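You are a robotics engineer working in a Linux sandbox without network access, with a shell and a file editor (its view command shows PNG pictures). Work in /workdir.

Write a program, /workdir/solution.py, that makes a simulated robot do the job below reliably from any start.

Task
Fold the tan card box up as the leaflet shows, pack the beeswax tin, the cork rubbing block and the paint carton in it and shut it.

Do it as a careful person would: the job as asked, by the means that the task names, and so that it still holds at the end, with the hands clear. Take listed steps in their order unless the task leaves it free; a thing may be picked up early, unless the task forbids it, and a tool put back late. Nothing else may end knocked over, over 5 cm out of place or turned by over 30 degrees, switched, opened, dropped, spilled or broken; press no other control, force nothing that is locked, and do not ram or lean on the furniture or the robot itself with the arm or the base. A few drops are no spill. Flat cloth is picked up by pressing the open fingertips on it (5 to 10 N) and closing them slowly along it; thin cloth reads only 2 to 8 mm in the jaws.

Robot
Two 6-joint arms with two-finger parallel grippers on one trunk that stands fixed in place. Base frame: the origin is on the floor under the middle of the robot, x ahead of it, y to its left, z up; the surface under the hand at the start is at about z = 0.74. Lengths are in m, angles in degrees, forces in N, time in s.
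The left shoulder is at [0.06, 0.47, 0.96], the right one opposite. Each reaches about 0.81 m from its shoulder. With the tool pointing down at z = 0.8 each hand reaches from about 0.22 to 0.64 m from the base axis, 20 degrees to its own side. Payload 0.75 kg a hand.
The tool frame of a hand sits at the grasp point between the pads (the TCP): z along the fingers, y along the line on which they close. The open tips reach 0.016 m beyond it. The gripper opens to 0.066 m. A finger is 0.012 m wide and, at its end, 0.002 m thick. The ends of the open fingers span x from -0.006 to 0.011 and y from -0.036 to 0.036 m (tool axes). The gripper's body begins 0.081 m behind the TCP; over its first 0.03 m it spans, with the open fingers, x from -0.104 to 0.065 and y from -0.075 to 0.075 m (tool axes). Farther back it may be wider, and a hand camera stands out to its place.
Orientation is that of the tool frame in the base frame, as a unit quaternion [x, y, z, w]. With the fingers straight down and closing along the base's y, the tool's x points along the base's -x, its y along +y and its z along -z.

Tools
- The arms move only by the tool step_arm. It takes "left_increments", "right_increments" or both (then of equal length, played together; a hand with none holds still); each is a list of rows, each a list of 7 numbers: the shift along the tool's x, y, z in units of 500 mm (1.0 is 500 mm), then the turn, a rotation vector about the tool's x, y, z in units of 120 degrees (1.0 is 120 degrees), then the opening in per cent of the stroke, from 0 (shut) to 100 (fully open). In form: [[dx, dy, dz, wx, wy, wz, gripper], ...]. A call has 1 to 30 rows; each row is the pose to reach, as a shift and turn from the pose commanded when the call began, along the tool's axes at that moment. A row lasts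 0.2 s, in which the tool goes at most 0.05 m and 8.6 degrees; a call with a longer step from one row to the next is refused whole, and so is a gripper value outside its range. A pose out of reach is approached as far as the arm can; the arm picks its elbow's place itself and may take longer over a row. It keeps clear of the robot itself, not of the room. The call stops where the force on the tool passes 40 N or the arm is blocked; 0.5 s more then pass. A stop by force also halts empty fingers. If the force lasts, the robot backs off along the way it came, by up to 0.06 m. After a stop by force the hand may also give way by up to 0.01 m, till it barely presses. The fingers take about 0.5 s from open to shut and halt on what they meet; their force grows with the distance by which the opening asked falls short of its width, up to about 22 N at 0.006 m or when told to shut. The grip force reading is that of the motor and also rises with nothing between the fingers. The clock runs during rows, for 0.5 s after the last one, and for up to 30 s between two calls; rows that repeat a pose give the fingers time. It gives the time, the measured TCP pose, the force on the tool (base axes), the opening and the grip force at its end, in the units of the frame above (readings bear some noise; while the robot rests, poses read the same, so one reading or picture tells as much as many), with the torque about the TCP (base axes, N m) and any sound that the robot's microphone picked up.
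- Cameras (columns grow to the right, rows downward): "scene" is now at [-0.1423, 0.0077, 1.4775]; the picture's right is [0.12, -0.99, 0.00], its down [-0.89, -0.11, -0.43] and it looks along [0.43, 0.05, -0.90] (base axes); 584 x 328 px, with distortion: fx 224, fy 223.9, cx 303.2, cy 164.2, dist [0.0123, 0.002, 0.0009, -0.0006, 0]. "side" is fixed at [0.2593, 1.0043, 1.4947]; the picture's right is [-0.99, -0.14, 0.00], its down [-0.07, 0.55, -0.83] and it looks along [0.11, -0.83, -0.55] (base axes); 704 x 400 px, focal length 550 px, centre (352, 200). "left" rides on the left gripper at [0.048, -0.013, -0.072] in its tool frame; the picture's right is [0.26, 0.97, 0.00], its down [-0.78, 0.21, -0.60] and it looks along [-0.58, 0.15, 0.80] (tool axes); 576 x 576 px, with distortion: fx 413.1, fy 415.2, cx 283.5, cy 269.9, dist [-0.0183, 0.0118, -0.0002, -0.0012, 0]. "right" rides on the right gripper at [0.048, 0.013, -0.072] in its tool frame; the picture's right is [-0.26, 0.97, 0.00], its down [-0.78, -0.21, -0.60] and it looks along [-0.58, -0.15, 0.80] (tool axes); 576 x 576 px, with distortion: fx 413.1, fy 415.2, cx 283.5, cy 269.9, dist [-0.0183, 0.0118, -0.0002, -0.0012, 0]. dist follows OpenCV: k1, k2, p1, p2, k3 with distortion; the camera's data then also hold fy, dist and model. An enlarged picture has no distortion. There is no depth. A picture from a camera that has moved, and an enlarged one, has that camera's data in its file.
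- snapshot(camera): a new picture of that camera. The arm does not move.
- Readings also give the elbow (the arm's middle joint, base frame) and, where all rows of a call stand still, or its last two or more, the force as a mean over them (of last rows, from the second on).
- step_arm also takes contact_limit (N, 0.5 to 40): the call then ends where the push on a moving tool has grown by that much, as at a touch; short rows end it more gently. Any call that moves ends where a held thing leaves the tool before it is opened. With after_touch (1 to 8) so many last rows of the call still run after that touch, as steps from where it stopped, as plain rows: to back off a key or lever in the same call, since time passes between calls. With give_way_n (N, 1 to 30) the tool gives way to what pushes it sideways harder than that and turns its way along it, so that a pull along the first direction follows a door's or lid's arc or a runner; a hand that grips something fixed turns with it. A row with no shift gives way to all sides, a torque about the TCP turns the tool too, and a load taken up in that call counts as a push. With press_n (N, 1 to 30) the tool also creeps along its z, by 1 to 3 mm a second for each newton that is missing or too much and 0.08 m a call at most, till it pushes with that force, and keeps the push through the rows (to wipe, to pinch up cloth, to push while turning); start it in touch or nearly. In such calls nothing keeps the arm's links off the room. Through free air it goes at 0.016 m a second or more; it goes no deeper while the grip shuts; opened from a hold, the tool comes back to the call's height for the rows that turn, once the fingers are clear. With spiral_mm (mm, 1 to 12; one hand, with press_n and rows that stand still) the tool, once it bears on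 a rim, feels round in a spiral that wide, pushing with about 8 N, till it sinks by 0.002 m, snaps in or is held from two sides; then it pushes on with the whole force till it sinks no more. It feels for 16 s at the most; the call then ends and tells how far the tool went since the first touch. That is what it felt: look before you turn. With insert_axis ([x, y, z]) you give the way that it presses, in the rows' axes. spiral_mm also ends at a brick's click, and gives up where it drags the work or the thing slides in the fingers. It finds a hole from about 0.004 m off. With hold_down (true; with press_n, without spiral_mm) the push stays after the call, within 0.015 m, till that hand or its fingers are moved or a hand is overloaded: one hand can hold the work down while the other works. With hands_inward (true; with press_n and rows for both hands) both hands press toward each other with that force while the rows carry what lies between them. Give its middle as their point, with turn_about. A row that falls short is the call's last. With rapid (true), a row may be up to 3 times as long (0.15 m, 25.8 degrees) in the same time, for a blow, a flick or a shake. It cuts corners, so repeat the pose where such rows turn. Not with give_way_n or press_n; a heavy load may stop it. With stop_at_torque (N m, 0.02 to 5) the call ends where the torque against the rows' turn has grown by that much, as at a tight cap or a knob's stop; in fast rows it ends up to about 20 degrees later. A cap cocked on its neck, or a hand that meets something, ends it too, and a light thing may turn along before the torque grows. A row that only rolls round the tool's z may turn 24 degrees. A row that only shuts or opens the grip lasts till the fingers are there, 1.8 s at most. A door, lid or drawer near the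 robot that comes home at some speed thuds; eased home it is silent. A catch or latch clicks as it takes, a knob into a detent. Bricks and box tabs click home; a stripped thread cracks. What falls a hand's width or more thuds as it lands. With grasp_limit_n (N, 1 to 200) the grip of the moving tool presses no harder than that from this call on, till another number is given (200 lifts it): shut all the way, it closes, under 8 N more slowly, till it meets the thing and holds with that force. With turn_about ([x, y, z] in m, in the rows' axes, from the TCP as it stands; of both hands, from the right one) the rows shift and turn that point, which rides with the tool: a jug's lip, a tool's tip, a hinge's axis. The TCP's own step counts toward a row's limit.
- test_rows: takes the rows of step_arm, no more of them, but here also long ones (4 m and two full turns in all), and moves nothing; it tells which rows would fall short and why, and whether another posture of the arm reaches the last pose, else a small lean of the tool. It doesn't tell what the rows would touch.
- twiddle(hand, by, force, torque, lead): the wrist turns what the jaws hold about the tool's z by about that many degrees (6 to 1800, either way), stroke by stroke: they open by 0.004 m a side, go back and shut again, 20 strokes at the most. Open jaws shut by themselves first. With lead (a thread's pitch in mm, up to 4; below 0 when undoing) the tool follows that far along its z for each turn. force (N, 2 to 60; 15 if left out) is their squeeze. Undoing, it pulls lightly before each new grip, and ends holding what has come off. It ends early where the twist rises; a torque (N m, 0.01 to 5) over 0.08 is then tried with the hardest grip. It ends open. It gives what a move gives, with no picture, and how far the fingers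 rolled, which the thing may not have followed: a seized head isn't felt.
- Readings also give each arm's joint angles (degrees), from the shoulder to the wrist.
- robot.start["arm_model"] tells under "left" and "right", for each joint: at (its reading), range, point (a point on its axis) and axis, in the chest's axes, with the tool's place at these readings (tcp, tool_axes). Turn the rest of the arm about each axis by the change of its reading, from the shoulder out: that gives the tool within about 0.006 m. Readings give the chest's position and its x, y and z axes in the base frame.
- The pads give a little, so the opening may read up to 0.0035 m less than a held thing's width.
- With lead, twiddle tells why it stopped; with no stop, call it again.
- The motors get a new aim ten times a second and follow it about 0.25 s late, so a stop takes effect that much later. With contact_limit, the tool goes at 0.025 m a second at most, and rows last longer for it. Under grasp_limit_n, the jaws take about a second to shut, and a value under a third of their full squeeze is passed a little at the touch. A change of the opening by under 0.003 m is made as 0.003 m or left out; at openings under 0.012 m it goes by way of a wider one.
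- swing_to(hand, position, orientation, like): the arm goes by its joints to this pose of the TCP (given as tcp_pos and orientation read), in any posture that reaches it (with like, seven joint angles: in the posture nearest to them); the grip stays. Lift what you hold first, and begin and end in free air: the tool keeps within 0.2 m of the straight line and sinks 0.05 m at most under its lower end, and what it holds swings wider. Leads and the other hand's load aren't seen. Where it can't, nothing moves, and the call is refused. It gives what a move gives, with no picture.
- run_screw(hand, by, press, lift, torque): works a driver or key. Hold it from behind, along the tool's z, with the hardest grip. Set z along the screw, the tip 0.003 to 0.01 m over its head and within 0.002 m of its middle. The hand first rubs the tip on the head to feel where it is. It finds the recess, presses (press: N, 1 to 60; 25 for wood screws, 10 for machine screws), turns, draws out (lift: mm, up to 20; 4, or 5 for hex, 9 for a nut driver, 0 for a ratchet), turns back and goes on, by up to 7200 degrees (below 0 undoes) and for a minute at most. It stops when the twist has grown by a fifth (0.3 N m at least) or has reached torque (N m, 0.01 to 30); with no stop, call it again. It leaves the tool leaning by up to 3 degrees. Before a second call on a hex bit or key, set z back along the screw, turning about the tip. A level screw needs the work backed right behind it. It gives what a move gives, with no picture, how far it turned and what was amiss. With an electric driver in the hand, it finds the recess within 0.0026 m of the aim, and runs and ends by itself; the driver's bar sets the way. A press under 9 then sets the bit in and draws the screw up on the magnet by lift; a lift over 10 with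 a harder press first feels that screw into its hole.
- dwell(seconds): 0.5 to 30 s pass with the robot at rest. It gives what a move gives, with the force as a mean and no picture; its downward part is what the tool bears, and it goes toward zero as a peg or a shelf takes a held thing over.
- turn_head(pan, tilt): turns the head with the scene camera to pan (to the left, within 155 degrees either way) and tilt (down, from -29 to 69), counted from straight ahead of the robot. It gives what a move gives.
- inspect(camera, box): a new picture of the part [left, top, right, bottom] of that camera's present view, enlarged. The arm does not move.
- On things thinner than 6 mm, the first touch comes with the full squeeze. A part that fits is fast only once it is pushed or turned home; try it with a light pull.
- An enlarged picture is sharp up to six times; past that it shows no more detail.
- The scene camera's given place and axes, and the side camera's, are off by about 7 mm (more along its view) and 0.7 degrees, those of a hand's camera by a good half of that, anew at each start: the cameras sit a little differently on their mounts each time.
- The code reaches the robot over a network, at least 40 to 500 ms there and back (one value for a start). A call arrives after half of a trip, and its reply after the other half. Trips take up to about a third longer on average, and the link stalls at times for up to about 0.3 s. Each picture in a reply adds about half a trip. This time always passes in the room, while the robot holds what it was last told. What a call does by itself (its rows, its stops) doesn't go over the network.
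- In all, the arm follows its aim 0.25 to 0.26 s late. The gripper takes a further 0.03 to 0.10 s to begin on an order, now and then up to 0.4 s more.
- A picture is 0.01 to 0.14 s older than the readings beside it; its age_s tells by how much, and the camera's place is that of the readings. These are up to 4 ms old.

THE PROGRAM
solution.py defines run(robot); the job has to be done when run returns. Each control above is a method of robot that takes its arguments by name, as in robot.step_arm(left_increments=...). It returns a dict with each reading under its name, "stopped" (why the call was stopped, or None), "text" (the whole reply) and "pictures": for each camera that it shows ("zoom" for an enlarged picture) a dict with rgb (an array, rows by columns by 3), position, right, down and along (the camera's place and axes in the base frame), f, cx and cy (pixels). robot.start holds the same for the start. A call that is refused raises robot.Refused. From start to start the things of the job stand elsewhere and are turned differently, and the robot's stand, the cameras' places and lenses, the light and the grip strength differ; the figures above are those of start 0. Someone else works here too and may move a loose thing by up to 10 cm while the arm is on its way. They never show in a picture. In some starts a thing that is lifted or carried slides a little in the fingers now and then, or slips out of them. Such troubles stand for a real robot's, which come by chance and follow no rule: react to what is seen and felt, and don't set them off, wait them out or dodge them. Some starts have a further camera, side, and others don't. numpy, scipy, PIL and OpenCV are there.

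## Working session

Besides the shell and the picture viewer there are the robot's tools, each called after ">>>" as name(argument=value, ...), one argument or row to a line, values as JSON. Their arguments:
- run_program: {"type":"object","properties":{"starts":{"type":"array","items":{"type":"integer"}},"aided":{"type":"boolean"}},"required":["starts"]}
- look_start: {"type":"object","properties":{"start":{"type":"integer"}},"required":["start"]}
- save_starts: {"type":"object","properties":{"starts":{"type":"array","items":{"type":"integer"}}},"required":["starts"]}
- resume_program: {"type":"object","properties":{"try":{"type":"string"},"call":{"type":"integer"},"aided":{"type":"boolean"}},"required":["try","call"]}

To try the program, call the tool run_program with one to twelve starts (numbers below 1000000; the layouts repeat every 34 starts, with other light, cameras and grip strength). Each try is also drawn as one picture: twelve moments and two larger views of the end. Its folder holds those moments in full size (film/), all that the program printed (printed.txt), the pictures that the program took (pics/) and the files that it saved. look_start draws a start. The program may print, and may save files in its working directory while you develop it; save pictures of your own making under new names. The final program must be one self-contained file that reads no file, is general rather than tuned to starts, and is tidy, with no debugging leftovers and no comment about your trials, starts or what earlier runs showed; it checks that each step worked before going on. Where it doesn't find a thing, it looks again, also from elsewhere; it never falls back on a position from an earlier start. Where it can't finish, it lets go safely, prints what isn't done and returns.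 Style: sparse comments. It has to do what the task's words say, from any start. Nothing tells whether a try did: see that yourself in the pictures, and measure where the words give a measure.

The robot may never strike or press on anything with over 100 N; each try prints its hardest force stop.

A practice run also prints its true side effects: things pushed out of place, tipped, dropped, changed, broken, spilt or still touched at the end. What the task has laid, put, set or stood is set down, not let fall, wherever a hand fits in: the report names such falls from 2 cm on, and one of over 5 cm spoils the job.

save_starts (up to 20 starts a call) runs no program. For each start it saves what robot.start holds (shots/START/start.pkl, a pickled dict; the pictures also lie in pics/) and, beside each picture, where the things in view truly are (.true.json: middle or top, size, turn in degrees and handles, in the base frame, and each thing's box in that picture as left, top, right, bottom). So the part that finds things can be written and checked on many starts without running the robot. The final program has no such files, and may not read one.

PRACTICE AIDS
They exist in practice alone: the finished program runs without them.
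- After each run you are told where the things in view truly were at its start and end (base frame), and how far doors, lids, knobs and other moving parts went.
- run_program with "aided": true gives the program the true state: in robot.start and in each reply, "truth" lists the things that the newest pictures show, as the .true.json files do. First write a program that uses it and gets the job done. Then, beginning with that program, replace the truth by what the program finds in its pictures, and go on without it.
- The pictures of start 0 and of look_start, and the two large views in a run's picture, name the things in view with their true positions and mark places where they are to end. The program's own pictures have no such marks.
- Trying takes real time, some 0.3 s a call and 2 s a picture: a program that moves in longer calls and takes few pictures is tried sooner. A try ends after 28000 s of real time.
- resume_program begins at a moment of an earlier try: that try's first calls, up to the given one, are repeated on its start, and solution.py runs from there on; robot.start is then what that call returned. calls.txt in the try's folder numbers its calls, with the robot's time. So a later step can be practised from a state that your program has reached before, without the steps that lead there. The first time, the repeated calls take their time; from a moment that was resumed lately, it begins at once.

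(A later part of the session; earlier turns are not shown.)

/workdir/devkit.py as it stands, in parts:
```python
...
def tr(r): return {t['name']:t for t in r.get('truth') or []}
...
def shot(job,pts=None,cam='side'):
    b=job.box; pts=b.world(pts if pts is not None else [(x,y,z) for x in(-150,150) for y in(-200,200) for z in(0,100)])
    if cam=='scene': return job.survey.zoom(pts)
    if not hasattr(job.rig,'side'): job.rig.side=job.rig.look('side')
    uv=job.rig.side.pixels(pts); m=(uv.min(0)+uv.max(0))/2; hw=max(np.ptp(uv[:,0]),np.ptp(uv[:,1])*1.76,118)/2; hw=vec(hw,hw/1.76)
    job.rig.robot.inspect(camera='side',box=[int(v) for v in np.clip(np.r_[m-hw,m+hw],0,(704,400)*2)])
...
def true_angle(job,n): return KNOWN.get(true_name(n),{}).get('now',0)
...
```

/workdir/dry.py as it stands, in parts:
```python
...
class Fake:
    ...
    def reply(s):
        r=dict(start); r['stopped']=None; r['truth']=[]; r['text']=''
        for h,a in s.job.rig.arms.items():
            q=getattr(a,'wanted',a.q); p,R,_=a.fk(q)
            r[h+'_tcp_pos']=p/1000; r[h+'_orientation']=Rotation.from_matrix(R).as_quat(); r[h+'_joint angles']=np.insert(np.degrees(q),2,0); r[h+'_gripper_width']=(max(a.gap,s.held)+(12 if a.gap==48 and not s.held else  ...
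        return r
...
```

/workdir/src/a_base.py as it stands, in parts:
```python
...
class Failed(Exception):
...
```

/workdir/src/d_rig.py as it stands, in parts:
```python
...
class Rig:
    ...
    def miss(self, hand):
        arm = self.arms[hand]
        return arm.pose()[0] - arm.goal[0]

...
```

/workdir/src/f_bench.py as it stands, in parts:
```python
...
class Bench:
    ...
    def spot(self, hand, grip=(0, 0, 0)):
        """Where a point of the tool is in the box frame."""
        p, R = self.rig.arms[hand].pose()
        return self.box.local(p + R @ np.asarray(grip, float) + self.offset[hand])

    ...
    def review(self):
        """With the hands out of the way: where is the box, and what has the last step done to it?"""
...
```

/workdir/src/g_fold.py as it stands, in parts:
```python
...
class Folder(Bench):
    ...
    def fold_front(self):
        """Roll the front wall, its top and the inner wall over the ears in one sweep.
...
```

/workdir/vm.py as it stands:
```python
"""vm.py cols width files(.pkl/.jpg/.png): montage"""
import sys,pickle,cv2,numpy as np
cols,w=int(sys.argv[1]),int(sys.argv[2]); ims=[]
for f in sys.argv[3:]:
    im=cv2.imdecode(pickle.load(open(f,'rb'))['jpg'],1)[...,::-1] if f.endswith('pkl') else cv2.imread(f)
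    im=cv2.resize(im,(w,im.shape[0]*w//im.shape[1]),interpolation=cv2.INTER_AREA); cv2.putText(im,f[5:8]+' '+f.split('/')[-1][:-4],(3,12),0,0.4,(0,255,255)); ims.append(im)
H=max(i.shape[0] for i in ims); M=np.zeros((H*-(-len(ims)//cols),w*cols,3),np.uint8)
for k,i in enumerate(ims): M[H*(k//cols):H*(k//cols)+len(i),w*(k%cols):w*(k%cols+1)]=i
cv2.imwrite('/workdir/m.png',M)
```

```bash
cd /workdir && cat src/d_rig.py src/f_bench.py
```

```text
def tool(look, point=0.0, lean=0.0):
    """Tool axes: its camera faces the bearing `look`, its fingers lean toward the bearing `point`."""
    R = rot(EZ, look) @ np.diag([-1.0, 1, -1])
    return rot(vec(*polar(1, point - 90), 0), lean) @ R


class Rig:
    """Moves the fingertips along paths given in the base frame."""

    def __init__(self, robot):
        self.robot = robot
        self.arms = {h: Arm(h, robot.start) for h in HANDS}
        self.reply = robot.start
        self.carrying = False
        self.adrift = set(HANDS)
        self.clicks = 0

    def take(self, reply):
        self.reply = reply
        self.clicks += str(reply.get("heard")).count("click")
        for arm in self.arms.values():
            arm.read(reply)

    def path(self, hand, *stations, step=25.0, turn=6.0):
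        """Straight lines through stations (tip, axes, gap, force); what is None stays as it was."""
        arm = self.arms[hand]
        (p, R), gap, out = arm.goal, arm.gap, []
        for station in stations:
            p1, R1, gap1, force = (*station, None, None, None)[:4]
            p1, R1 = p if p1 is None else p1, R if R1 is None else R1
            gap = gap if gap1 is None else gap1
            w = logm(R.T @ R1)
            n = max(1, int(np.ceil(max(np.linalg.norm(p1 - p) / step, np.degrees(np.linalg.norm(w)) / turn))))
            out += [(p + (p1 - p) * k / n, R @ expm(w * k / n), gap, force) for k in range(1, n + 1)]
            p, R = p1, R1
        return out

    def rows(self, aims):
        """The hands' aims side by side, in steps that are short enough for a row."""
        count = max(map(len, aims.values()), default=0)
        aims = {h: a + a[-1:] * (count - len(a)) for h, a in aims.items()}
        last, rows = {h: (*self.arms[h].aim, self.arms[h].gap) for h in aims}, []
        for k in range(count):
            turns = {h: logm(last[h][1].T @ aims[h][k][1]) for h in aims}
            n = 1 + int(max(max(np.linalg.norm(aims[h][k][0] - last[h][0]) / 48,
                                np.degrees(np.linalg.norm(turns[h])) / 8.3) for h in aims))
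            for t in np.arange(1, n + 1) / n:
                rows.append({h: (last[h][0] + (aims[h][k][0] - last[h][0]) * t,
                                 last[h][1] @ expm(turns[h] * t), aims[h][k][2]) for h in aims})
            last = rows[-1]
        return rows

    def send(self, aims, **options):
        rows = self.rows(aims)
        while rows:
            part, call = rows[:30], {}
            for h in part[0]:
                p0, R0 = self.arms[h].aim
                call[h + "_increments"] = [
                    [*(R0.T @ (p - p0) / 500).tolist(), *(np.degrees(logm(R0.T @ R)) / 120).tolist(),
                     float(np.clip(gap / STROKE * 100, 0, 100))] for p, R, gap in (row[h] for row in part)]
                self.arms[h].aim, self.arms[h].gap = part[-1][h][:2], part[-1][h][2]
            self.take(self.robot.step_arm(**call, **options))
            stop = self.reply["stopped"]
            self.note_shortfall()
            if not stop:
                rows = rows[30:]
                continue
            # A stop sets the commanded poses of both hands to their measured ones.
            before = {h: (*arm.aim, arm.gap) for h, arm in self.arms.items()}
            for arm in self.arms.values():
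                arm.aim = arm.reading
            self.adrift.update(HANDS)
            if "left the tool" not in stop or self.carrying:
                for arm in self.arms.values():
                    arm.goal = arm.pose()
                raise Stopped(stop[:90])
            note('(slipped off)')
            rows = [{**before, **row} for row in rows[max(int(re.search(r"\d+", stop).group()) - 2, 0):]]
            rows = self.rows({h: [row[h] for row in rows] for h in HANDS})

    def note_shortfall(self):
        """Where a pose was out of reach, the robot's commanded pose is no longer the aim kept here."""
        for hand, short in re.findall(r"(\w+) hand out of reach.*short by ([\d.]+) m", self.reply["text"]):
            self.adrift.add(hand)
            note('(short %s)' % short)
            if float(short) > 0.012 and not self.reply["stopped"]:
                self.arms[hand].aim = self.arms[hand].reading
                raise Failed("the %s hand fell short of its aim" % hand)

    def swing(self, hand, tip, R):
        """Go by the joints, in free air. It also makes the commanded pose and the aim one again."""
        arm = self.arms[hand]
        q = arm.wanted = arm.ik(tip, R, arm.home)[0]
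        p, Q, _ = arm.fk(q + arm.lag(arm.fk(q)[2]))
        self.take(self.robot.swing_to(hand=hand, position=(p / 1000).tolist(),
                                      orientation=Rotation.from_matrix(Q).as_quat().tolist(),
                                      like=np.insert(np.degrees(q), 2, 0).tolist()))
        arm.aim, arm.goal = (p, Q), (tip, R)
        self.adrift.discard(hand)

    def play(self, paths, **options):
        aims = {h: self.arms[h].aims(path) for h, path in paths.items()}
        for h, path in paths.items():
            self.arms[h].goal = path[-1][:2]
        self.send(aims, **options)

    def move(self, hand, *stations, step=25.0, turn=6.0, **options):
        self.play({hand: self.path(hand, *stations, step=step, turn=turn)}, **options)

    def miss(self, hand):
        arm = self.arms[hand]
        return arm.pose()[0] - arm.goal[0]

    def settle(self, hand, within=1.5, tries=3):
        """In free air: correct what the friction left over."""
        arm = self.arms[hand]
        for _ in range(tries):
            if np.linalg.norm(self.miss(hand)) < within:
                break
            short = arm.wanted - arm.q
            lagging = (short * arm.way > 0) & (np.abs(arm.way) > 0.6)
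            arm.bias = np.clip(arm.bias + 0.6 * np.clip(short, -0.005, 0.005) * lagging, -0.008, 0.008)
            self.move(hand, (None,))

    def insist(self, hand, way, force):
        """Against a load: push on by what the hand is still short of its goal."""
        arm = self.arms[hand]
        goal, extra = arm.goal, 0
        for _ in range(3):
            self.take(self.robot.dwell(seconds=1))
            short = (goal[0] - arm.pose()[0]) @ way
            if short < 1 or extra > 5:
                break
            extra += min(short, 4)
            self.move(hand, (goal[0] + extra * way, None, None, force * way))
        arm.goal = goal

    def look(self, camera):
        return View(self.robot.snapshot(camera=camera)["pictures"][camera], camera)



def other(hand):
    return HANDS[hand == "left"]


def station(point, R, grip=(5, 0, 0), gap=None, force=None):
    """The pose that puts the tool's point `grip` on `point`."""
    return np.asarray(point, float) - R @ np.asarray(grip, float), R, gap, force


class Bench:
    """What is known of the box, and the moves and looks that all steps share."""

    def __init__(self, robot):
        self.rig = Rig(robot)
        self.survey = Survey(self.rig)
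        self.box = self.table_end = None
        self.angles = dict.fromkeys(CREASES, 0)
        self.doubts = []
        self.holders = set()
        self.offset = {hand: np.zeros(3) for hand in HANDS}

    def park(self, *hands):
        rig, rests = self.rig, {hand: (vec(320, SIDE[hand] * 400, 970), tool(-SIDE[hand] * 40)) for hand in hands}
        for hand in self.holders & set(hands):
            self.rise(hand, 20)
        self.holders -= set(hands)
        tips = {hand: rig.arms[hand].goal[0] for hand in hands}
        try:
            rig.play({hand: rig.path(hand, (np.maximum(tip, (-np.inf, -np.inf, TABLE + 130)),), rests[hand], step=40, turn=8)
                      for hand, tip in tips.items() if np.linalg.norm(tip - rests[hand][0]) > 1})
        except Failed:
            self.withdraw()
            rig.adrift.update(hands)
        for hand in hands:
            if hand in rig.adrift or np.linalg.norm(rig.miss(hand)) > 8:
                note('(swing %s %s)' % (hand, rig.miss(hand)))
                rig.swing(hand, *rests[hand])

    def withdraw(self):
        """After a mishap: let go, and back away along the fingers."""
        self.rig.carrying, self.holders = False, set()
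        for hand, arm in self.rig.arms.items():
            for _ in range(3):
                tip, R = arm.goal = arm.pose()
                if tip[2] > TABLE + 215:
                    break
                try:
                    self.rig.move(hand, (tip, R, min(arm.width + 14, STROKE)), (tip,), (tip - 25 * R[:, 2],),
                                  (tip - 25 * R[:, 2] + 40 * EZ,), grasp_limit_n=200)
                    break
                except Failed:
                    continue

    def calibrate(self):
        for _ in range(3):
            guess, *views = self.survey.find_blank()
            for hand in HANDS:
                self.tour(hand, guess, views)
                self.park(hand)
            if self.survey.still_there(guess, views[0]):
                self.box = self.survey.adjust(views, guess)
                self.table_end = self.survey.table_end()
                said(self, self.box, 1)
                note('end', self.table_end)
                if all(sum(view.camera == hand for view in views) >= 3 for hand in HANDS):
                    return
            self.survey.forget()
        raise Failed("the cameras could not be matched on the blank")

    def tour(self, hand, box, views):
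        """Pictures of the blank from a hand in several postures."""
        side, edges = SIDE[hand], box.edges(self.survey.blank)
        for x, y, z, look, point, lean in ((-40, 110, 190, -50, 0, 0), (-50, 60, 120, 25, -90, 25),
                                           (30, 150, 110, -130, -150, 25), (0, 120, 90, -85, -90, 10),
                                           (-10, 30, 130, 80, -60, 40), (-70, 40, 100, -20, 0, 20)):
            tip = vec(min(box.x, 340) + x, side * (y + max(side * box.y - 20, -40)), TABLE + z)
            self.rig.move(hand, (tip, tool(side * look, side * point, lean), STROKE), step=40, turn=8)
            view = self.survey.hand_view(hand)
            first = views[-1].camera != hand
            turns = [(0, 0, 0)] + first * [(0.05, 0, 0), (-0.05, 0, 0), (0, 0.05, 0), (0, -0.05, 0)]
            pose, count = max((view.align(edges, (50, 30, 20, 12, 8, 5, 3), t) for t in turns), key=lambda r: r[1])
            note(count)
            if count > 70:
                view.pose = pose
                views.append(view)
                self.survey.note_hue(view, box, {})
                if first:
                    self.survey.adjust(views, box)

    def based(self, hand, tip, R=None, gap=None, force=None):
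        """A station of the box frame, in the base frame."""
        turn = self.box.R
        return (None if tip is None else self.box.world(tip) - self.offset[hand], None if R is None else turn @ R,
                gap, None if force is None else turn @ force)

    def move(self, hand, *stations, **options):
        self.rig.move(hand, *[self.based(hand, *s) for s in stations], **options)

    def move_together(self, stations, **options):
        self.rig.play({hand: self.rig.path(hand, *[self.based(hand, *s) for s in stations[hand]], **options)
                       for hand in stations})

    def spot(self, hand, grip=(0, 0, 0)):
        """Where a point of the tool is in the box frame."""
        p, R = self.rig.arms[hand].pose()
        return self.box.local(p + R @ np.asarray(grip, float) + self.offset[hand])

    def wait(self, seconds):
        self.rig.take(self.rig.robot.dwell(seconds=seconds))

    def relocate(self, skip=()):
        """Find the box anew with the head camera, leaving these panels out of account."""
        survey, before = self.survey, self.box
        extent = np.vstack(slabs({}) + slabs(self.angles))
        view = survey.zoom(self.box.world(extent))
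        box, share = survey.track(view, self.box, self.angles, skip)
        if share < 0.7:
            wide = survey.table_view()
            found, fit = survey.track(wide, survey.search(wide, self.angles, self.box), self.angles, skip)
            if fit > share + 0.05 and found.apart(box) > 6:
                view = survey.zoom(found.world(extent))
                box, share = survey.track(view, found, self.angles, skip)
        record(self, view, self.angles)
        said(self, box, share)
        if share < 0.3:
            raise Failed("the box isn't seen")
        self.box = box
        return view, box.apart(before)

    def recheck(self, within=15):
        if self.relocate()[1] > within:
            raise Failed("the box has moved")

    def doubt(self, name, choices):
        """Have the next review decide among these angles of a crease, or sets of angles from it outward."""
        self.doubts.append((name, [c if isinstance(c, dict) else {name: c} for c in choices]))

    def review(self):
        """With the hands out of the way: where is the box, and what has the last step done to it?"""
        self.park(*HANDS)
        view, _ = self.relocate([panel for name, _ in self.doubts for panel in carried_by(name)])
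        for name, choices in self.doubts:
            self.angles.update(view.best_fold(self.box, self.angles, name, choices))
        judged(self)
        self.doubts = []
        self.box = self.survey.track(view, self.box, self.angles, reaches=(5, 3, 2))[0]

    def sight(self, hand, skip=()):
        """Correct the hand's place by what its camera shows of the box."""
        view, tip = self.survey.hand_view(hand), self.rig.arms[hand].pose()[0]
        (p0, R0), edges = view.pose, self.box.edges(view.silhouette(self.box, self.angles, skip))
        (p, R), count = view.align(edges, (30, 20, 12, 8, 5, 3), spread=(4, 0.012))
        shift = p + R @ R0.T @ (tip - p0) - tip
        sighted(self, hand, view, edges, (p, R), count, shift)
        if count > 20 and np.linalg.norm(shift) < 12:
            self.offset[hand][:2] = shift[:2]
        else:
            self.recheck(6)

    def descend(self, hand, goal, height, aside=(0, 0, 0), skip=None, pause=0.3):
        """Come to rest over a station, then go down to it. With `skip` the hand's camera corrects it on the way."""
        tip, R, gap, _ = goal
        self.move(hand, (tip + max(height, 95 - tip[2]) * EZ + aside, R, gap), step=40, turn=8)
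        self.move(hand, (tip + height * EZ + aside,), (tip + pause * (height * EZ + aside),), step=20)
        self.expect_free(hand)
        if skip is not None:
            self.sight(hand, skip)
        for stop in [tip + 0.5 * height * EZ] * (pause > 0.5) + [tip]:
            self.move(hand, (stop,), step=10)
            self.expect_free(hand)
        self.rig.settle(hand)

    def expect_free(self, hand):
        if self.rig.miss(hand)[2] > 8:
            raise Failed("something is in the %s hand's way" % hand)

    def rise(self, hand, height=70):
        tip = self.spot(hand)
        self.move(hand, (tip + 5 * EZ,), (tip + height * EZ,))

    def holding(self, hand, y):
        return vec(0, y, CARD), tool(90 * SIDE[hand], -90 * SIDE[hand], 33)

    def hold(self, hand, push=(0, 0, 0), y=None, force=19):
        """Press the box on the table with the open fingertips, ready for a push that is to come."""
        point, R = self.holding(hand, {"left": 12, "right": -40}[hand] if y is None else y)
        self.move(hand, (point + 90 * EZ, R, 45), step=40, turn=8)
        self.move(hand, (point + 7 * EZ,), step=15)
        self.move(hand, (point - EZ, None, None, -force * EZ), step=3)
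        self.holders.add(hand)
        self.move(hand, (self.spot(hand) - 2 * EZ, None, None, -force * EZ - push))

    def drag(self, place):
        """Slide the box to a place. It takes both hands, far apart, to turn it as well."""
        front, flap = max(self.angles[name] for name in ("front", "inner")), self.angles["flap"]
        choices = {"left": (110, 60, 12, -40)[2 * (front > 5):], "right": (-250, -200, -162, -110, -60)[2 * (flap > 5):]}
        spots = {}
        for hand in HANDS:
            for y in choices[hand]:
                point, R = self.holding(hand, y)
                if all(self.rig.arms[hand].reaches(p.world(point), p.R @ R) and p.world(point)[1] > self.table_end + 30
                       for p in (self.box, place)):
                    spots.setdefault(hand, y)
        if len(spots) == 2 and spots["left"] - spots["right"] < 160:
            del spots["left"]
        if not spots:
            raise Failed("the box is out of reach")
        for hand, y in spots.items():
            self.hold(hand, y=y, force=14)
        self.recheck()
        move = vec(place.x - self.box.x, place.y - self.box.y, place.yaw - self.box.yaw)
        way = [self.box.moved(*m) for m in np.linspace(0 * move, move, 3 + int(self.box.apart(place) / 12))]
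        paths = {}
        for hand in spots:
            tip, R = self.rig.arms[hand].pose()
            point, R = self.box.local(tip) - EZ, self.box.R.T @ R
            force = 14 * (0.45 * unit(place.world(point) - tip) - EZ)
            paths[hand] = [(p.world(point), p.R @ R, 45, force) for p in way + way[-1:]]
        self.rig.play(paths)
        self.box = place
```

```bash
cd /workdir && cat src/i_run.py devkit.py exp.py x1.py build.py p.sh q.sh
```

```text
class Job(Packer):
    def __init__(self, robot):
        super().__init__(robot)
        self.done = []
        self.roomy = False

    def tries(self, name):
        return self.done.count(name)

    def fold_step(self):
        """The first step of the leaflet that is still to do: its name, how often it may be tried, and the step."""
        angles = self.angles

        def raised(name):
            if angles[name] < 9:
                return "lifting the " + name, 16, lambda: self.pry(name)
            return "folding the " + name, 6, lambda: self.raise_panel(name)

        if angles["front"] < 80:
            for side in ("near side", "far side"):
                fair = 86 if self.tries("folding the " + side) < 3 else 70
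                if angles[side] < (55 if self.tries("folding the near front ear") else fair):
                    return raised(side)
            for ear in ("near front ear", "far front ear"):
                if angles[ear] < 77:
                    return "folding the " + ear, 4, lambda: self.fold_ear(ear)
            for side in ("near side", "far side"):
                if angles[side] < (87, 84, 0)[self.tries("squaring the " + side)]:
                    return "squaring the " + side, 2, lambda: self.square_side(side)
            if angles["front"] + angles["top"] + angles["inner"] < 9:
                return "lifting the inner wall", 16, lambda: self.pry("inner")
            return "folding the front wall", 4, self.fold_front
        if self.tries("seating the front wall") < (1 if self.rig.clicks > 1 else 2):
            return "seating the front wall", 2, self.seat_front
        for ear in ("near back ear", "far back ear"):
            if angles[ear] < 75:
                return "folding the " + ear, 4, lambda: self.fold_ear(ear)
        for name, least in (("near wing", 85), ("far wing", 85), ("flap", 71)):
            if angles[name] < least and (angles[name] < least - 8 or self.tries("folding the " + name) < 3):
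                return raised(name)
        return None

    def room_step(self):
        """What has to be done so that the box lies where the hands can fold it."""
        place = self.folding_place()
        x, y, _ = place.local(self.box.o)
        astray = abs(x) > 9 or not -15 < y < 30 or abs(self.box.yaw) > 5
        if astray or not self.roomy:
            self.find_items()
            for item in self.in_the_way():
                if self.tries("moving aside the " + item.name) < 5:
                    return "moving aside the " + item.name, 5, lambda: self.put_aside(item)
            self.roomy = True
        if astray and self.done[-3:] != ["moving the box to fold it"] * 3:
            return "moving the box to fold it", 60, lambda: self.drag(place)
        return None

    def pack_step(self):
        if self.box.apart(PACKING_PLACE) > 20 and self.tries("moving the box to pack it") < 5:
            return "moving the box to pack it", 5, lambda: self.drag(PACKING_PLACE)
        self.find_items()
        loose = [item for item in self.items if item.place and not (item.stowed and self.inside(item))]
        loose.sort(key=lambda item: self.distance(item.place))
        for item in loose:
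            for hand, _, goal in self.grasps(item, item.place, self.relief(item)):
                return "packing the " + item.name, 6, lambda: self.pack(item, hand, goal)
        loose = [item for item in loose if not self.inside(item)]
        for item in sorted(loose, key=lambda item: self.tries("fetching the " + item.name)):
            return "fetching the " + item.name, 8, lambda: self.bring_near(item)
        for item in self.items:
            if not (item.place or item.stowed):
                return "finding the " + item.name, 2, lambda: self.wait(3)
        return None

    def next_step(self):
        if not self.tries("shutting the lid"):
            step = self.fold_step()
            step = self.room_step() or step if step else self.pack_step()
            if step:
                return step
        if any(self.angles[name] != angle for name, angle in SHUT.items()):
            return "shutting the lid", 4, self.shut
        return None

    def work(self):
        self.park(*HANDS)
        self.calibrate()
        self.carry_on()

    def carry_on(self):
        while True:
            stage(self)
            step = self.next_step()
            if step is None:
                return
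            name, limit, act = step
            self.done.append(name)
            if self.tries(name) > limit:
                raise Failed(name + " doesn't succeed")
            note('\n>>', name)
            try:
                act()
                self.park(*HANDS)
            except (Failed, self.rig.robot.Refused) as trouble:
                print("Trouble in %s: %s" % (name, trouble))
                self.roomy = False
                self.withdraw()
            self.review()

import pickle,base64,copy,traceback,time,io,sys,zlib
np.set_printoptions(precision=1,suppress=True,linewidth=200)
SHORT={'left side':'LS','right side':'RS','left front ear':'LFE','right front ear':'RFE','left back ear':'LBE','right back ear':'RBE','front wall':'FW','wall top':'WT','inner wall':'IW','back wall':'BW','lid':'LID','lid flap':'FL','left lid wing':'LW','right lid wing':'RW'}
Place.__str__=lambda s:"(%.0f,%.0f,%.1f)"%(s.x,s.y,s.yaw)
def tr(r): return {t['name']:t for t in r.get('truth') or []}
SAID={}; KNOWN={}; NREC=[0]
def tstr(r,full=False):
    t=tr(r); b=t.get('tan card box'); d={}
    if b: d['box']='%d,%d,%.0f%s'%(*[round(v*1000) for v in b['centre'][:2]],(b['yaw']%360)-180,' TILT%s'%b['tilt'] if b.get('tilt') else '')
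    d.update({v:'%d'%round(t['tan card box '+k]['now']) for k,v in SHORT.items() if 'tan card box '+k in t})
    out=' '.join('%s=%s'%(k,v) for k,v in d.items() if (v!='0' if full else SAID.get(k,'0')!=v)); SAID.update(d)
    return out
def note(*a): print(*a,end=' ')
class Counted:
    def __init__(s,robot,n): s._r=robot; s.n=n; s.start=robot.start; s.Refused=robot.Refused; s.last=robot.start
    def __getattr__(s,k):
        def f(**kw):
            s.n+=1; s.last=getattr(s._r,k)(**kw); KNOWN.update(tr(s.last))
            for key in s.last:
                if k=='step_arm' and key not in s.start and not key.startswith('stop') and key not in('heard','truth','stopped','text','pictures') and not key.startswith(('left_','right_')) and 'joints allow' not in key: note('{%s: %s}'%(key,str(s.last[key])[:150]))
            for line in s.last.get('text','').splitlines():
                if line.split(':')[0] not in s.last and k=='step_arm' and not line.startswith('stop'): note('{%s}'%line[:200])
            if s.last.get('heard'): note('[heard %s]'%s.last['heard'])
            return s.last
        return f
def pl(v):
    if isinstance(v,Place): return ('Place',v.x,v.y,v.yaw)
    if isinstance(v,Item): return ('Item',pl(v.place),v.stowed)
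    return type(v)(pl(x) for x in v) if type(v) in(tuple,list) else {k:pl(x) for k,x in v.items()} if type(v) is dict else v
def unpl(v): return Place(*v[1:]) if type(v) is tuple and v and isinstance(v[0],str) and v[0]=='Place' else type(v)(unpl(x) for x in v) if type(v) in(tuple,list) else {k:unpl(x) for k,x in v.items()} if type(v) is dict else v
def plain(o,skip): return {k:pl(v) for k,v in o.__dict__.items() if k not in skip and not callable(v)}
def unplain(o,d):
    for k,v in d.items(): setattr(o,k,unpl(v))
def checkpoint(job,name=None):
    sv=job.survey; n=job.rig.robot.n
    ck=dict(exact=1,known=KNOWN,clicks=job.rig.clicks,calls=n,name=name,job=plain(job,('rig','survey','plan','foreign')),arms={h:plain(a,()) for h,a in job.rig.arms.items()},survey=plain(sv,('rig','head','blank')),
            head=sv.head and dict(f=sv.head.f,c=sv.head.c,given=sv.head.given,pose=sv.head.pose,shape=sv.head.rgb.shape))
    pickle.dump(ck,open(f'ck_{name or n}.pkl','wb')); note('#%s'%n)
def stage(job):
    checkpoint(job)
    if 'hook' in globals(): hook(job)
def make(robot):
    if STATE is None: return Job(Counted(robot,0)),None
    ck=pickle.loads(base64.b64decode(STATE)); KNOWN.update(ck['known'])
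    init=Arm.__init__; Arm.__init__=lambda s,h,st:unplain(s,ck['arms'][h]); job=Job(Counted(robot,ck['calls'])); Arm.__init__=init
    j=ck['job']; j.pop('holder',0); j.setdefault('done',list(j.pop('tries',__import__('collections').Counter()).elements()))
    for a in job.rig.arms.values(): a.range[2,0]=a.STRAIGHT; a.__dict__.setdefault('home',a.q)
    items=job.items; job.rig.clicks=ck['clicks']; unplain(job.survey,ck['survey']); unplain(job,ck['job'])
    if job.items is not items:
        for it,(_,p,s) in zip(items,job.items): it.place,it.stowed=p,s
        job.items=items
    if job.table_end is None: job.table_end=-345
    v=job.survey.head=View.__new__(View); v.__dict__.update(ck['head']); v.rgb=np.zeros(v.shape,np.uint8)
    if not ck.get('exact'):
        for a in job.rig.arms.values(): a.bias[:]=0
        job.rig.adrift=set(HANDS); job.park(*HANDS)
    else: job.rig.adrift=set()
    return job,ck['name'] or 'stage'
def log(job,h,tag=''):
    a=job.rig.arms[h]; r=job.rig.reply
    f=lambda v:','.join('%d'%round(x) for x in v); note('\n  '+tag,'m',f(job.rig.miss(h)@job.box.R),'w%.0f'%a.width,'F',f(np.array(r[h+'_contact_force'])@job.box.R),tstr(r))
def shot(job,pts=None,cam='side'):
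    b=job.box; pts=b.world(pts if pts is not None else [(x,y,z) for x in(-150,150) for y in(-200,200) for z in(0,100)])
    if cam=='scene': return job.survey.zoom(pts)
    if not hasattr(job.rig,'side'): job.rig.side=job.rig.look('side')
    uv=job.rig.side.pixels(pts); m=(uv.min(0)+uv.max(0))/2; hw=max(np.ptp(uv[:,0]),np.ptp(uv[:,1])*1.76,118)/2; hw=vec(hw,hw/1.76)
    job.rig.robot.inspect(camera='side',box=[int(v) for v in np.clip(np.r_[m-hw,m+hw],0,(704,400)*2)])
def run(robot):
    job,at=make(robot); t=time.time()
    try: experiment(job,at); print('\nDONE')
    except Failed as e: print('\nFAILED',e,[f'{f.name}:{f.lineno}' for f in traceback.extract_tb(e.__traceback__)][1:4],tstr(job.rig.reply))
    except Exception: traceback.print_exc(file=sys.stdout)
    print('clock %.0f'%job.rig.reply['clock'],'real %.0f'%(time.time()-t),'cpu %.0f'%time.process_time())
LONG={'far':'left','near':'right'}
FULL={'front':'front wall','top':'wall top','inner':'inner wall','back':'back wall','lid':'lid','flap':'lid flap'}
def true_name(n):
    if n in FULL: return 'tan card box '+FULL[n]
    a,b=n.split(' ',1); return 'tan card box %s %s'%(LONG[a],'lid wing' if b=='wing' else b)
def true_angle(job,n): return KNOWN.get(true_name(n),{}).get('now',0)
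def record(job,view,angles=None,tag=''):
    pickle.dump(dict(jpg=cv2.imencode('.png',view.rgb)[1],f=view.f,c=view.c,pose=view.pose,box=pl(job.box),angles={n:true_angle(job,n) for n in CREASES},believed=dict(job.angles),truth=dict(KNOWN),seen=list(tr(job.rig.robot.last)),tag=tag,camera=view.camera,hue=job.survey.card_hue),open('view%03d.pkl'%job.rig.robot.n,'wb'))
def said(job,box,share):
    b=KNOWN.get('tan card box')
    if not b:
        if share<0.7: note('[share %.2f]'%share)
        return
    e=np.array([box.x-b['centre'][0]*1000,box.y-b['centre'][1]*1000,(box.yaw-b['yaw'])%360-180])
    if share<0.7 or np.abs(e-getattr(job,'off',e)).max()>2.5 or not hasattr(job,'off'): note('[reloc err',e,'%.2f]'%share)
    if not hasattr(job,'off'): job.off=e
def judged(job):
    names=[n for name,ch in job.doubts for n in ch[0]]
    note('\n  =',job.box,*['%s %d%s'%(n,job.angles[n],'(%d)'%round(true_angle(job,n)) if KNOWN else '') for n in names],tstr(job.rig.robot.last))
def tips(job,h,tag,out):
    a=job.rig.arms[h]; R=a.pose()[1]; s=np.sign(R[:,1]@job.box.R@out)
    o,i=[job.spot(h,(5,k*s*a.width/2,0)) for k in(1,-1)]
    note(tag,'w%.1f g%.0f in %.1f,%.1f out %.1f,%.1f'%(a.width,a.grip,i@out,i[2],o@out,o[2]),'Fz%.0f;'%job.rig.reply[h+'_contact_force'][2])
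def sighted(job,h,v,e,pose,n,shift):
    note('sight',n,shift@job.box.R)
    im=v.rgb.copy()
    for P,c in((v.pose,(255,0,0)),(pose,(0,255,0))):
        for u in v.pixels(e[0],P):
            if np.abs(u).max()<2000: cv2.circle(im,tuple(int(x) for x in u),1,c,-1)
    cv2.imwrite('hand%03d.jpg'%job.rig.robot.n,im[...,::-1]); record(job,v,tag='hand')
def spotted(job,view,item,seen=0):
    p=item.place if seen==0 else seen; t=KNOWN.get(item.name); record(job,view,tag='items')
    s='%s %s'%(item.name[:4],p)
    if seen!=0 or p is None or job.survey.score<0.8 or not hasattr(item,'told') or np.linalg.norm(item.told-p.o)>4:
        note('\n  '*(item is job.items[0] and seen==0)+s,'%.2f'%job.survey.score,'' if not t else 'e%s'%np.array([p.x-t['centre'][0]*1000,p.y-t['centre'][1]*1000]).round() if p else 'true %s'%t['centre'])
    if p and seen==0: item.told=p.o
def experiment(job,at):
    job.carry_on() if at else job.work()
def angles(job):
    return ' '.join('%s %.0f'%(k,true_angle(job,n)) for k,n in (('FW','front'),('WT','top'),('IW','inner'),('LS','far side'),('RS','near side'),('LE','far front ear'),('RE','near front ear')))
def experiment(job,at):
    move=job.move
    def m(hand,*st,**k):
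        if len(st)<20: return move(hand,*st,**k)
        move(hand,*st[:12],**k)
        for i in range(12,len(st),3):
            move(hand,*st[i:i+3],**k); print(i+3,'m',job.rig.miss(hand)@job.box.R,'F',np.array(job.rig.reply['left_contact_force'])@job.box.R,angles(job))
    job.move=m
    print(job.offset,angles(job)); job.fold_front(); job.review()
"""build.py exp.py [run checkpoint] : assemble a development solution.py"""
import sys,glob,pickle,base64
src=''.join(open(f).read() for f in sorted(glob.glob('/workdir/src/*.py')))
state=None
if len(sys.argv)>3:
    run=glob.glob(f'/workdir/runs/{sys.argv[2]}*')[0]
    ck=pickle.load(open(f'{run}/ck_{sys.argv[3]}.pkl','rb')); state=base64.b64encode(pickle.dumps(ck)).decode()
    print('try',run.split('/')[-1],'call',ck['calls'])
open('/workdir/solution.py','w').write(src+'\nSTATE=%r\n'%state+open('/workdir/devkit.py').read()+open(sys.argv[1]).read())
#!/bin/bash
# print the log of the newest run (or the one given)
d=$(ls -d /workdir/runs/${1:-0}* | tail -1); echo $d; grep -v '^$' $d/printed.txt | cut -c1-${2:-190}
#!/bin/bash
# compact log
d=$(ls -d /workdir/runs/${1:-0}* | tail -1); echo $d
grep -v '^$' $d/printed.txt | tr '\n' '~' | sed 's/~ */ /g;s/>> /\n/g' | sed -E 's/ F -?[0-9]+,-?[0-9]+,-?[0-9]+//g;s/land w[^;]*; //;s/shut w([0-9.]+) [^;]*;//;s/ the / /g;s/  +/ /g;s/-{20,}//;s/(pain|cork|bees) \([^)]*\) 0\.9[0-9] e\[[^]]*\] //g;s/box=[-0-9,]+ //g;s/paint carton/PC/g;s/cork rubbing block/CB/g;s/beeswax tin/BT/g' | cut -c1-${2:-260}
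```

```bash
cd /workdir && ls -d runs/09* && for r in 093 094 095; do ./p.sh $r 150; done; ls runs/095*/ runs/095*/film
```

```text
runs/090_start1021
runs/090_start1022
runs/090_start1023
runs/090_start1024
runs/091_start1024
runs/092_start1022
runs/092_start1028
runs/092_start1033
runs/092_start1048
runs/093_start1033
runs/094_start1033
runs/095_start1033
/workdir/runs/093_start1033
{'left': array([-5.6, -2.9, -0. ]), 'right': array([0., 0., 0.])} FW -0 WT 7 IW 6 LS 86 RS 90 LE 87 RE 85
20 m [ 1.5 -1.8  3.7] F [-5.5  6.   8.1] way [ 1.  1. -1. -1. -1.  1.] FW 74 WT 48 IW 19 LS 86 RS 88 LE 88 RE 88
22 m [ 1.3 -1.8  2.6] F [-4.1  5.5  7.2] way [ 1.  1. -1. -1. -1.  1.] FW 74 WT 58 IW 19 LS 86 RS 88 LE 88 RE 88
24 m [1.3 0.7 0.8] F [-4.7  4.8  7.1] way [ 1.  1. -1. -1. -1.  1.] FW 72 WT 72 IW 19 LS 86 RS 88 LE 87 RE 88
26 m [1.2 1.7 0.5] F [-5.7  5.4  7.9] way [ 1.  1. -1. -1.  1.  1.] FW 71 WT 81 IW 19 LS 86 RS 88 LE 89 RE 88
28 m [1.4 3.3 1. ] F [-7.1  6.8 10.9] way [ 1.  1. -1. -1.  1.  1.] FW 70 WT 90 IW 19 LS 90 RS 90 LE 88 RE 88
30 m [1.5 3.9 5.4] F [-9.6 10.6 17.2] way [ 1.  1. -1. -1.  1.  1.] FW 70 WT 90 IW 20 LS 90 RS 90 LE 89 RE 89
32 m [2.1 6.9 9.1] F [-14.6  17.7  23.9] way [ 1.  1. -1. -1.  1.  1.] FW 70 WT 89 IW 21 LS 90 RS 90 LE 89 RE 89
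34 m [ 2.5  4.7 11.8] F [-15.8  17.7  25.3] way [ 1.  1. -1. -1.  1.  1.] FW 79 WT 89 IW 19 LS 92 RS 92 LE 109 RE 109
FAILED stopped in row 2 (left hand): the force on the tool passed its limit at 40 N (the readings ['experiment:1827', 'fold_front:1187', 'm:1825'] box
clock 610 real 61 cpu 1
/workdir/runs/094_start1033
{'left': array([-5.6, -2.9, -0. ]), 'right': array([0., 0., 0.])} FW -0 WT 7 IW 6 LS 86 RS 90 LE 87 RE 85
15 m [ 1.5 -1.2  0.5] F [-6.7  7.   4.5] FW 70 WT 24 IW 12 LS 86 RS 88 LE 87 RE 88
18 m [ 1.1 -2.6  2.6] F [-6.2  6.9  6. ] FW 83 WT 23 IW 11 LS 86 RS 88 LE 89 RE 89
21 m [ 1.  -0.   0.1] F [ 1.5  2.3 -4.4] FW 88 WT 21 IW 10 LS 86 RS 88 LE 89 RE 90
24 m [0.8 3.2 1.3] F [-6.6 10.2 11.6] FW 91 WT 31 IW 10 LS 86 RS 88 LE 91 RE 90
27 m [0.9 3.5 3.1] F [-8.4  9.6 15. ] FW 91 WT 60 IW 13 LS 85 RS 88 LE 99 RE 102
30 m [1.5 4.7 8.5] F [-14.8  13.1  22.2] FW 91 WT 70 IW 13 LS 86 RS 88 LE 99 RE 102
FAILED stopped in row 3 (left hand): the force on the tool passed its limit at 40 N (the readings ['experiment:1827', 'fold_front:1187', 'm:1825'] box
clock 608 real 61 cpu 1
/workdir/runs/095_start1033
{'left': array([-5.6, -2.9, -0. ]), 'right': array([0., 0., 0.])} FW -0 WT 7 IW 6 LS 86 RS 90 LE 87 RE 85
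15 m [ 1.7 -1.   0.2] F [-6.6  7.   4.3] FW 69 WT 25 IW 12 LS 86 RS 88 LE 87 RE 88
18 m [ 0.9 -2.3  2.3] F [-6.6  7.   5.4] FW 82 WT 24 IW 11 LS 86 RS 88 LE 89 RE 89
21 m [ 0.1  0.8 -1.1] F [ 0.4  2.6 -5.5] FW 88 WT 22 IW 11 LS 86 RS 88 LE 89 RE 90
24 m [ 0.2  4.9 -1. ] F [-11.1  13.4  10.7] FW 91 WT 42 IW 14 LS 85 RS 88 LE 102 RE 106
27 m [0.2 6.7 1.3] F [-12.8  15.6  15.9] FW 91 WT 69 IW 14 LS 85 RS 88 LE 104 RE 109
30 m [0.9 6.2 9.8] F [-17.9  20.   27. ] FW 91 WT 71 IW 14 LS 86 RS 88 LE 104 RE 108
FAILED stopped in row 3 (left hand): the force on the tool passed its limit at 40 N (the readings ['experiment:1827', 'fold_front:1187', 'm:1825'] box
clock 608 real 50 cpu 1
runs/095_start1033/:
calls.txt
film
film.png
pics
printed.txt
solution.py
view336.pkl

runs/095_start1033/film:
00_583s.png
01_583s.png
02_583s.png
03_583s.png
04_583s.png
05_583s.png
06_608s.png
07_608s.png
08_608s.png
09_608s.png
10_608s.png
11_608s.png
```

```bash
cd /workdir && cat > x1.py <<'EOF'
def angles(job):
    return ' '.join('%s %.0f'%(k,true_angle(job,n)) for k,n in (('FW','front'),('WT','top'),('IW','inner'),('LS','far side'),('RS','near side'),('LE','far front ear'),('RE','near front ear')))
def experiment(job,at):
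    move=job.move
    def m(hand,*st,**k):
        if len(st)<20: return move(hand,*st,**k)
        move(hand,*st[:12],**k)
        for i in range(12,len(st),3):
            move(hand,*st[i:i+3],**k); a=job.rig.arms[hand]
            print(i+3,'m',job.rig.miss(hand)@job.box.R,'F',np.array(job.rig.reply['left_contact_force'])@job.box.R,'tip',job.spot(hand,(5,-a.width/2,0)),angles(job),tr(job.rig.reply).get('tan card box',{}).get('centre'))
            if i+3 in(21,27):
                job.rig.robot.snapshot(camera='left'); shot(job,[(x,y,z) for x in(-95,95) for y in(40,100) for z in(0,70)],'scene')
            if i+3==27: raise Failed('x')
    job.move=m
    print(job.offset,angles(job)); job.fold_front(); job.review()
EOF
python3 build.py x1.py 092_start1033 331
```

```text
try 092_start1033 call 331
```

>>> resume_program(
  try="092_start1033",
  call=331,
  aided=true,
)

```text
start 1033: the program ran to its end; ended at 606 s after 18 calls; force stops 0; side effects: kit is still touched; kit inner is still touched; picture: runs/096_start1033/film.png
truly, at the start (base frame, m): tan card box middle [0.312, 0.097, 0.741], turned -172.0 degrees; beeswax tin middle [0.608, 0.234, 0.75], turned 35.0 degrees; tan card box inside top [0.312, 0.095, 0.743], turned -172.0 degrees; cork rubbing block middle [0.536, 0.008, 0.75], turned -74.0 degrees; paint carton middle [0.453, 0.323, 0.75], turned -46.0 degrees; tan card box back wall middle [0.327, -0.013, 0.741], turned to -0.0 degrees (shut 90.0, open 0.0); tan card box left back ear middle [0.442, 0.003, 0.741], turned to 0.0 degrees (shut 90.0, open 0.0); tan card box lid middle [0.341, -0.118, 0.741], turned to 0.0 degrees (shut 90.0, open 0.0); tan card box left lid wing middle [0.447, -0.107, 0.741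], turned to 0.0 degrees (shut 90.0, open 0.0); tan card box left side middle [0.427, 0.113, 0.741], turned to 0.0 degrees (shut 90.0, open 0.0); tan card box right back ear middle [0.212, -0.029, 0.741], turned to 0.0 degrees (shut 90.0, open 0.0); tan card box right lid wing middle [0.237, -0.136, 0.741], turned to 0.0 degrees (shut 90.0, open 0.0); tan card box right side middle [0.197, 0.081, 0.741], turned to 0.0 degrees (shut 90.0, open 0.0); tan card box lid flap middle [0.355, -0.219, 0.741], turned to 0.0 degrees (shut 90.0, open 0.0); tan card box front wall middle [0.296, 0.207, 0.741], turned to -0.0 degrees (shut 90.0, open 0.0); tapered walnut key middle [0.532, 0.461, 0.757], turned -90.0 degrees
truly, at the end (base frame, m): tan card box middle [0.392, 0.065, 0.741], turned 179.0 degrees; beeswax tin middle [0.608, 0.234, 0.75], turned 35.0 degrees; tan card box inside top [0.392, 0.064, 0.743], turned 179.0 degrees; cork rubbing block middle [0.592, 0.016, 0.75], turned -75.0 degrees; paint carton middle [0.487, 0.324, 0.75], turned -45.0 degrees; tan card box wall top middle [0.393, 0.147, 0.792], turned to 69.2 degrees (shut 90.0, open 0.0); tan card box front wall middle [0.393, 0.151, 0.766], turned to 91.2 degrees (shut 90.0, open 0.0); tan card box inner wall middle [0.393, 0.12, 0.795], turned to 14.8 degrees (shut 90.0, open 0.0); tan card box back wall middle [0.391, -0.046, 0.741], turned to 0.2 degrees (shut 90.0, open 0.0); tan card box left front ear middle [0.458, 0.141, 0.768], turned to 102.9 degrees (shut 90.0, open 0.0); tan card box right front ear middle [0.329, 0.14, 0.767], turned to 107.2 degrees (shut 90.0, open 0.0); tan card box right side middle [0.3, 0.066, 0.766], turned to 87.9 degrees (shut 90.0, open 0.0); tan card box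 left side middle [0.486, 0.064, 0.766], turned to 85.3 degrees (shut 90.0, open 0.0); tan card box left back ear middle [0.489, -0.046, 0.765], turned to -8.0 degrees (shut 90.0, open 0.0); tan card box right back ear middle [0.288, -0.042, 0.765], turned to -22.5 degrees (shut 90.0, open 0.0); tan card box lid middle [0.39, -0.152, 0.742], turned to -0.2 degrees (shut 90.0, open 0.0)
truly, parts that move: tan card box back wall turns from 90 (shut) to 0 (open) degrees: -0 at the start, -0 to 0.2 on the way, 0.2 at the end; tan card box left back ear turns from 90 (shut) to 0 (open) degrees: 0 at the start, -8 to 0 on the way, -8 at the end; tan card box lid turns from 90 (shut) to 0 (open) degrees: 0 at the start, -0.2 to 0 on the way, -0.2 at the end; tan card box left lid wing turns from 90 (shut) to 0 (open) degrees: 0 at the start, 0 to 0 on the way, 0 at the end; tan card box left side turns from 90 (shut) to 0 (open) degrees: 0 at the start, 0 to 85.8 on the way, 85.3 at the end; tan card box right back ear turns from 90 (shut) to 0 (open) degrees: 0 at the start, -22.5 to 0 on the way, -22.5 at the end; tan card box right lid wing turns from 90 (shut) to 0 (open) degrees: 0 at the start, 0 to 0.3 on the way, 0.3 at the end; tan card box right side turns from 90 (shut) to 0 (open) degrees: 0 at the start, 0 to 90 on the way, 87.9 at the end
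{'left': array([-5.6, -2.9, -0. ]), 'right': array([0., 0., 0.])} FW -0 WT 7 IW 6 LS 86 RS 90 LE 87 RE 85
15 m [ 1.6 -0.7  0.7] F [-6.2  7.3  4.4] tip [  1.4 100.1  62.3] FW 69 WT 25 IW 12 LS 86 RS 88 LE 87 RE 88 [0.392, 0.065, 0.741]
18 m [ 1.2 -2.5  3. ] F [-5.9  7.5  6.4] tip [ 1.  86.2 62.6] FW 82 WT 24 IW 12 LS 86 RS 88 LE 89 RE 89 [0.392, 0.065, 0.741]
21 m [ 0.1  0.7 -0.9] F [-0.3  3.1 -4.7] tip [ 0.1 80.4 62.7] FW 89 WT 22 IW 11 LS 86 RS 88 LE 89 RE 90 [0.392, 0.065, 0.741]
24 m [ 0.5  4.8 -0.9] F [-11.2  14.2   9.4] tip [ 0.5 72.9 59.5] FW 91 WT 43 IW 15 LS 85 RS 88 LE 101 RE 103 [0.392, 0.065, 0.741]
27 m [0.6 4.9 2. ] F [-7.  11.8 14.3] tip [ 0.4 69.6 54.6] FW 91 WT 69 IW 15 LS 85 RS 88 LE 103 RE 107 [0.392, 0.065, 0.741]

FAILED x ['experiment:1831', 'fold_front:1187', 'm:1829'] box=392,65,-1 LS=85 RS=88 LFE=103 RFE=107 LBE=-8 RBE=-22 FW=91 WT=69 IW=15
clock 605 real 39 cpu 1
```

```bash
cd /workdir && ls runs/096*/pics | tail; python3 vm.py 2 1400 $(ls runs/096*/pics/*.png | tail -4)
```

```text
384_zoom.json
384_zoom.png
392_left.json
392_left.png
393_zoom.json
393_zoom.png
396_left.json
396_left.png
397_zoom.json
397_zoom.png
```

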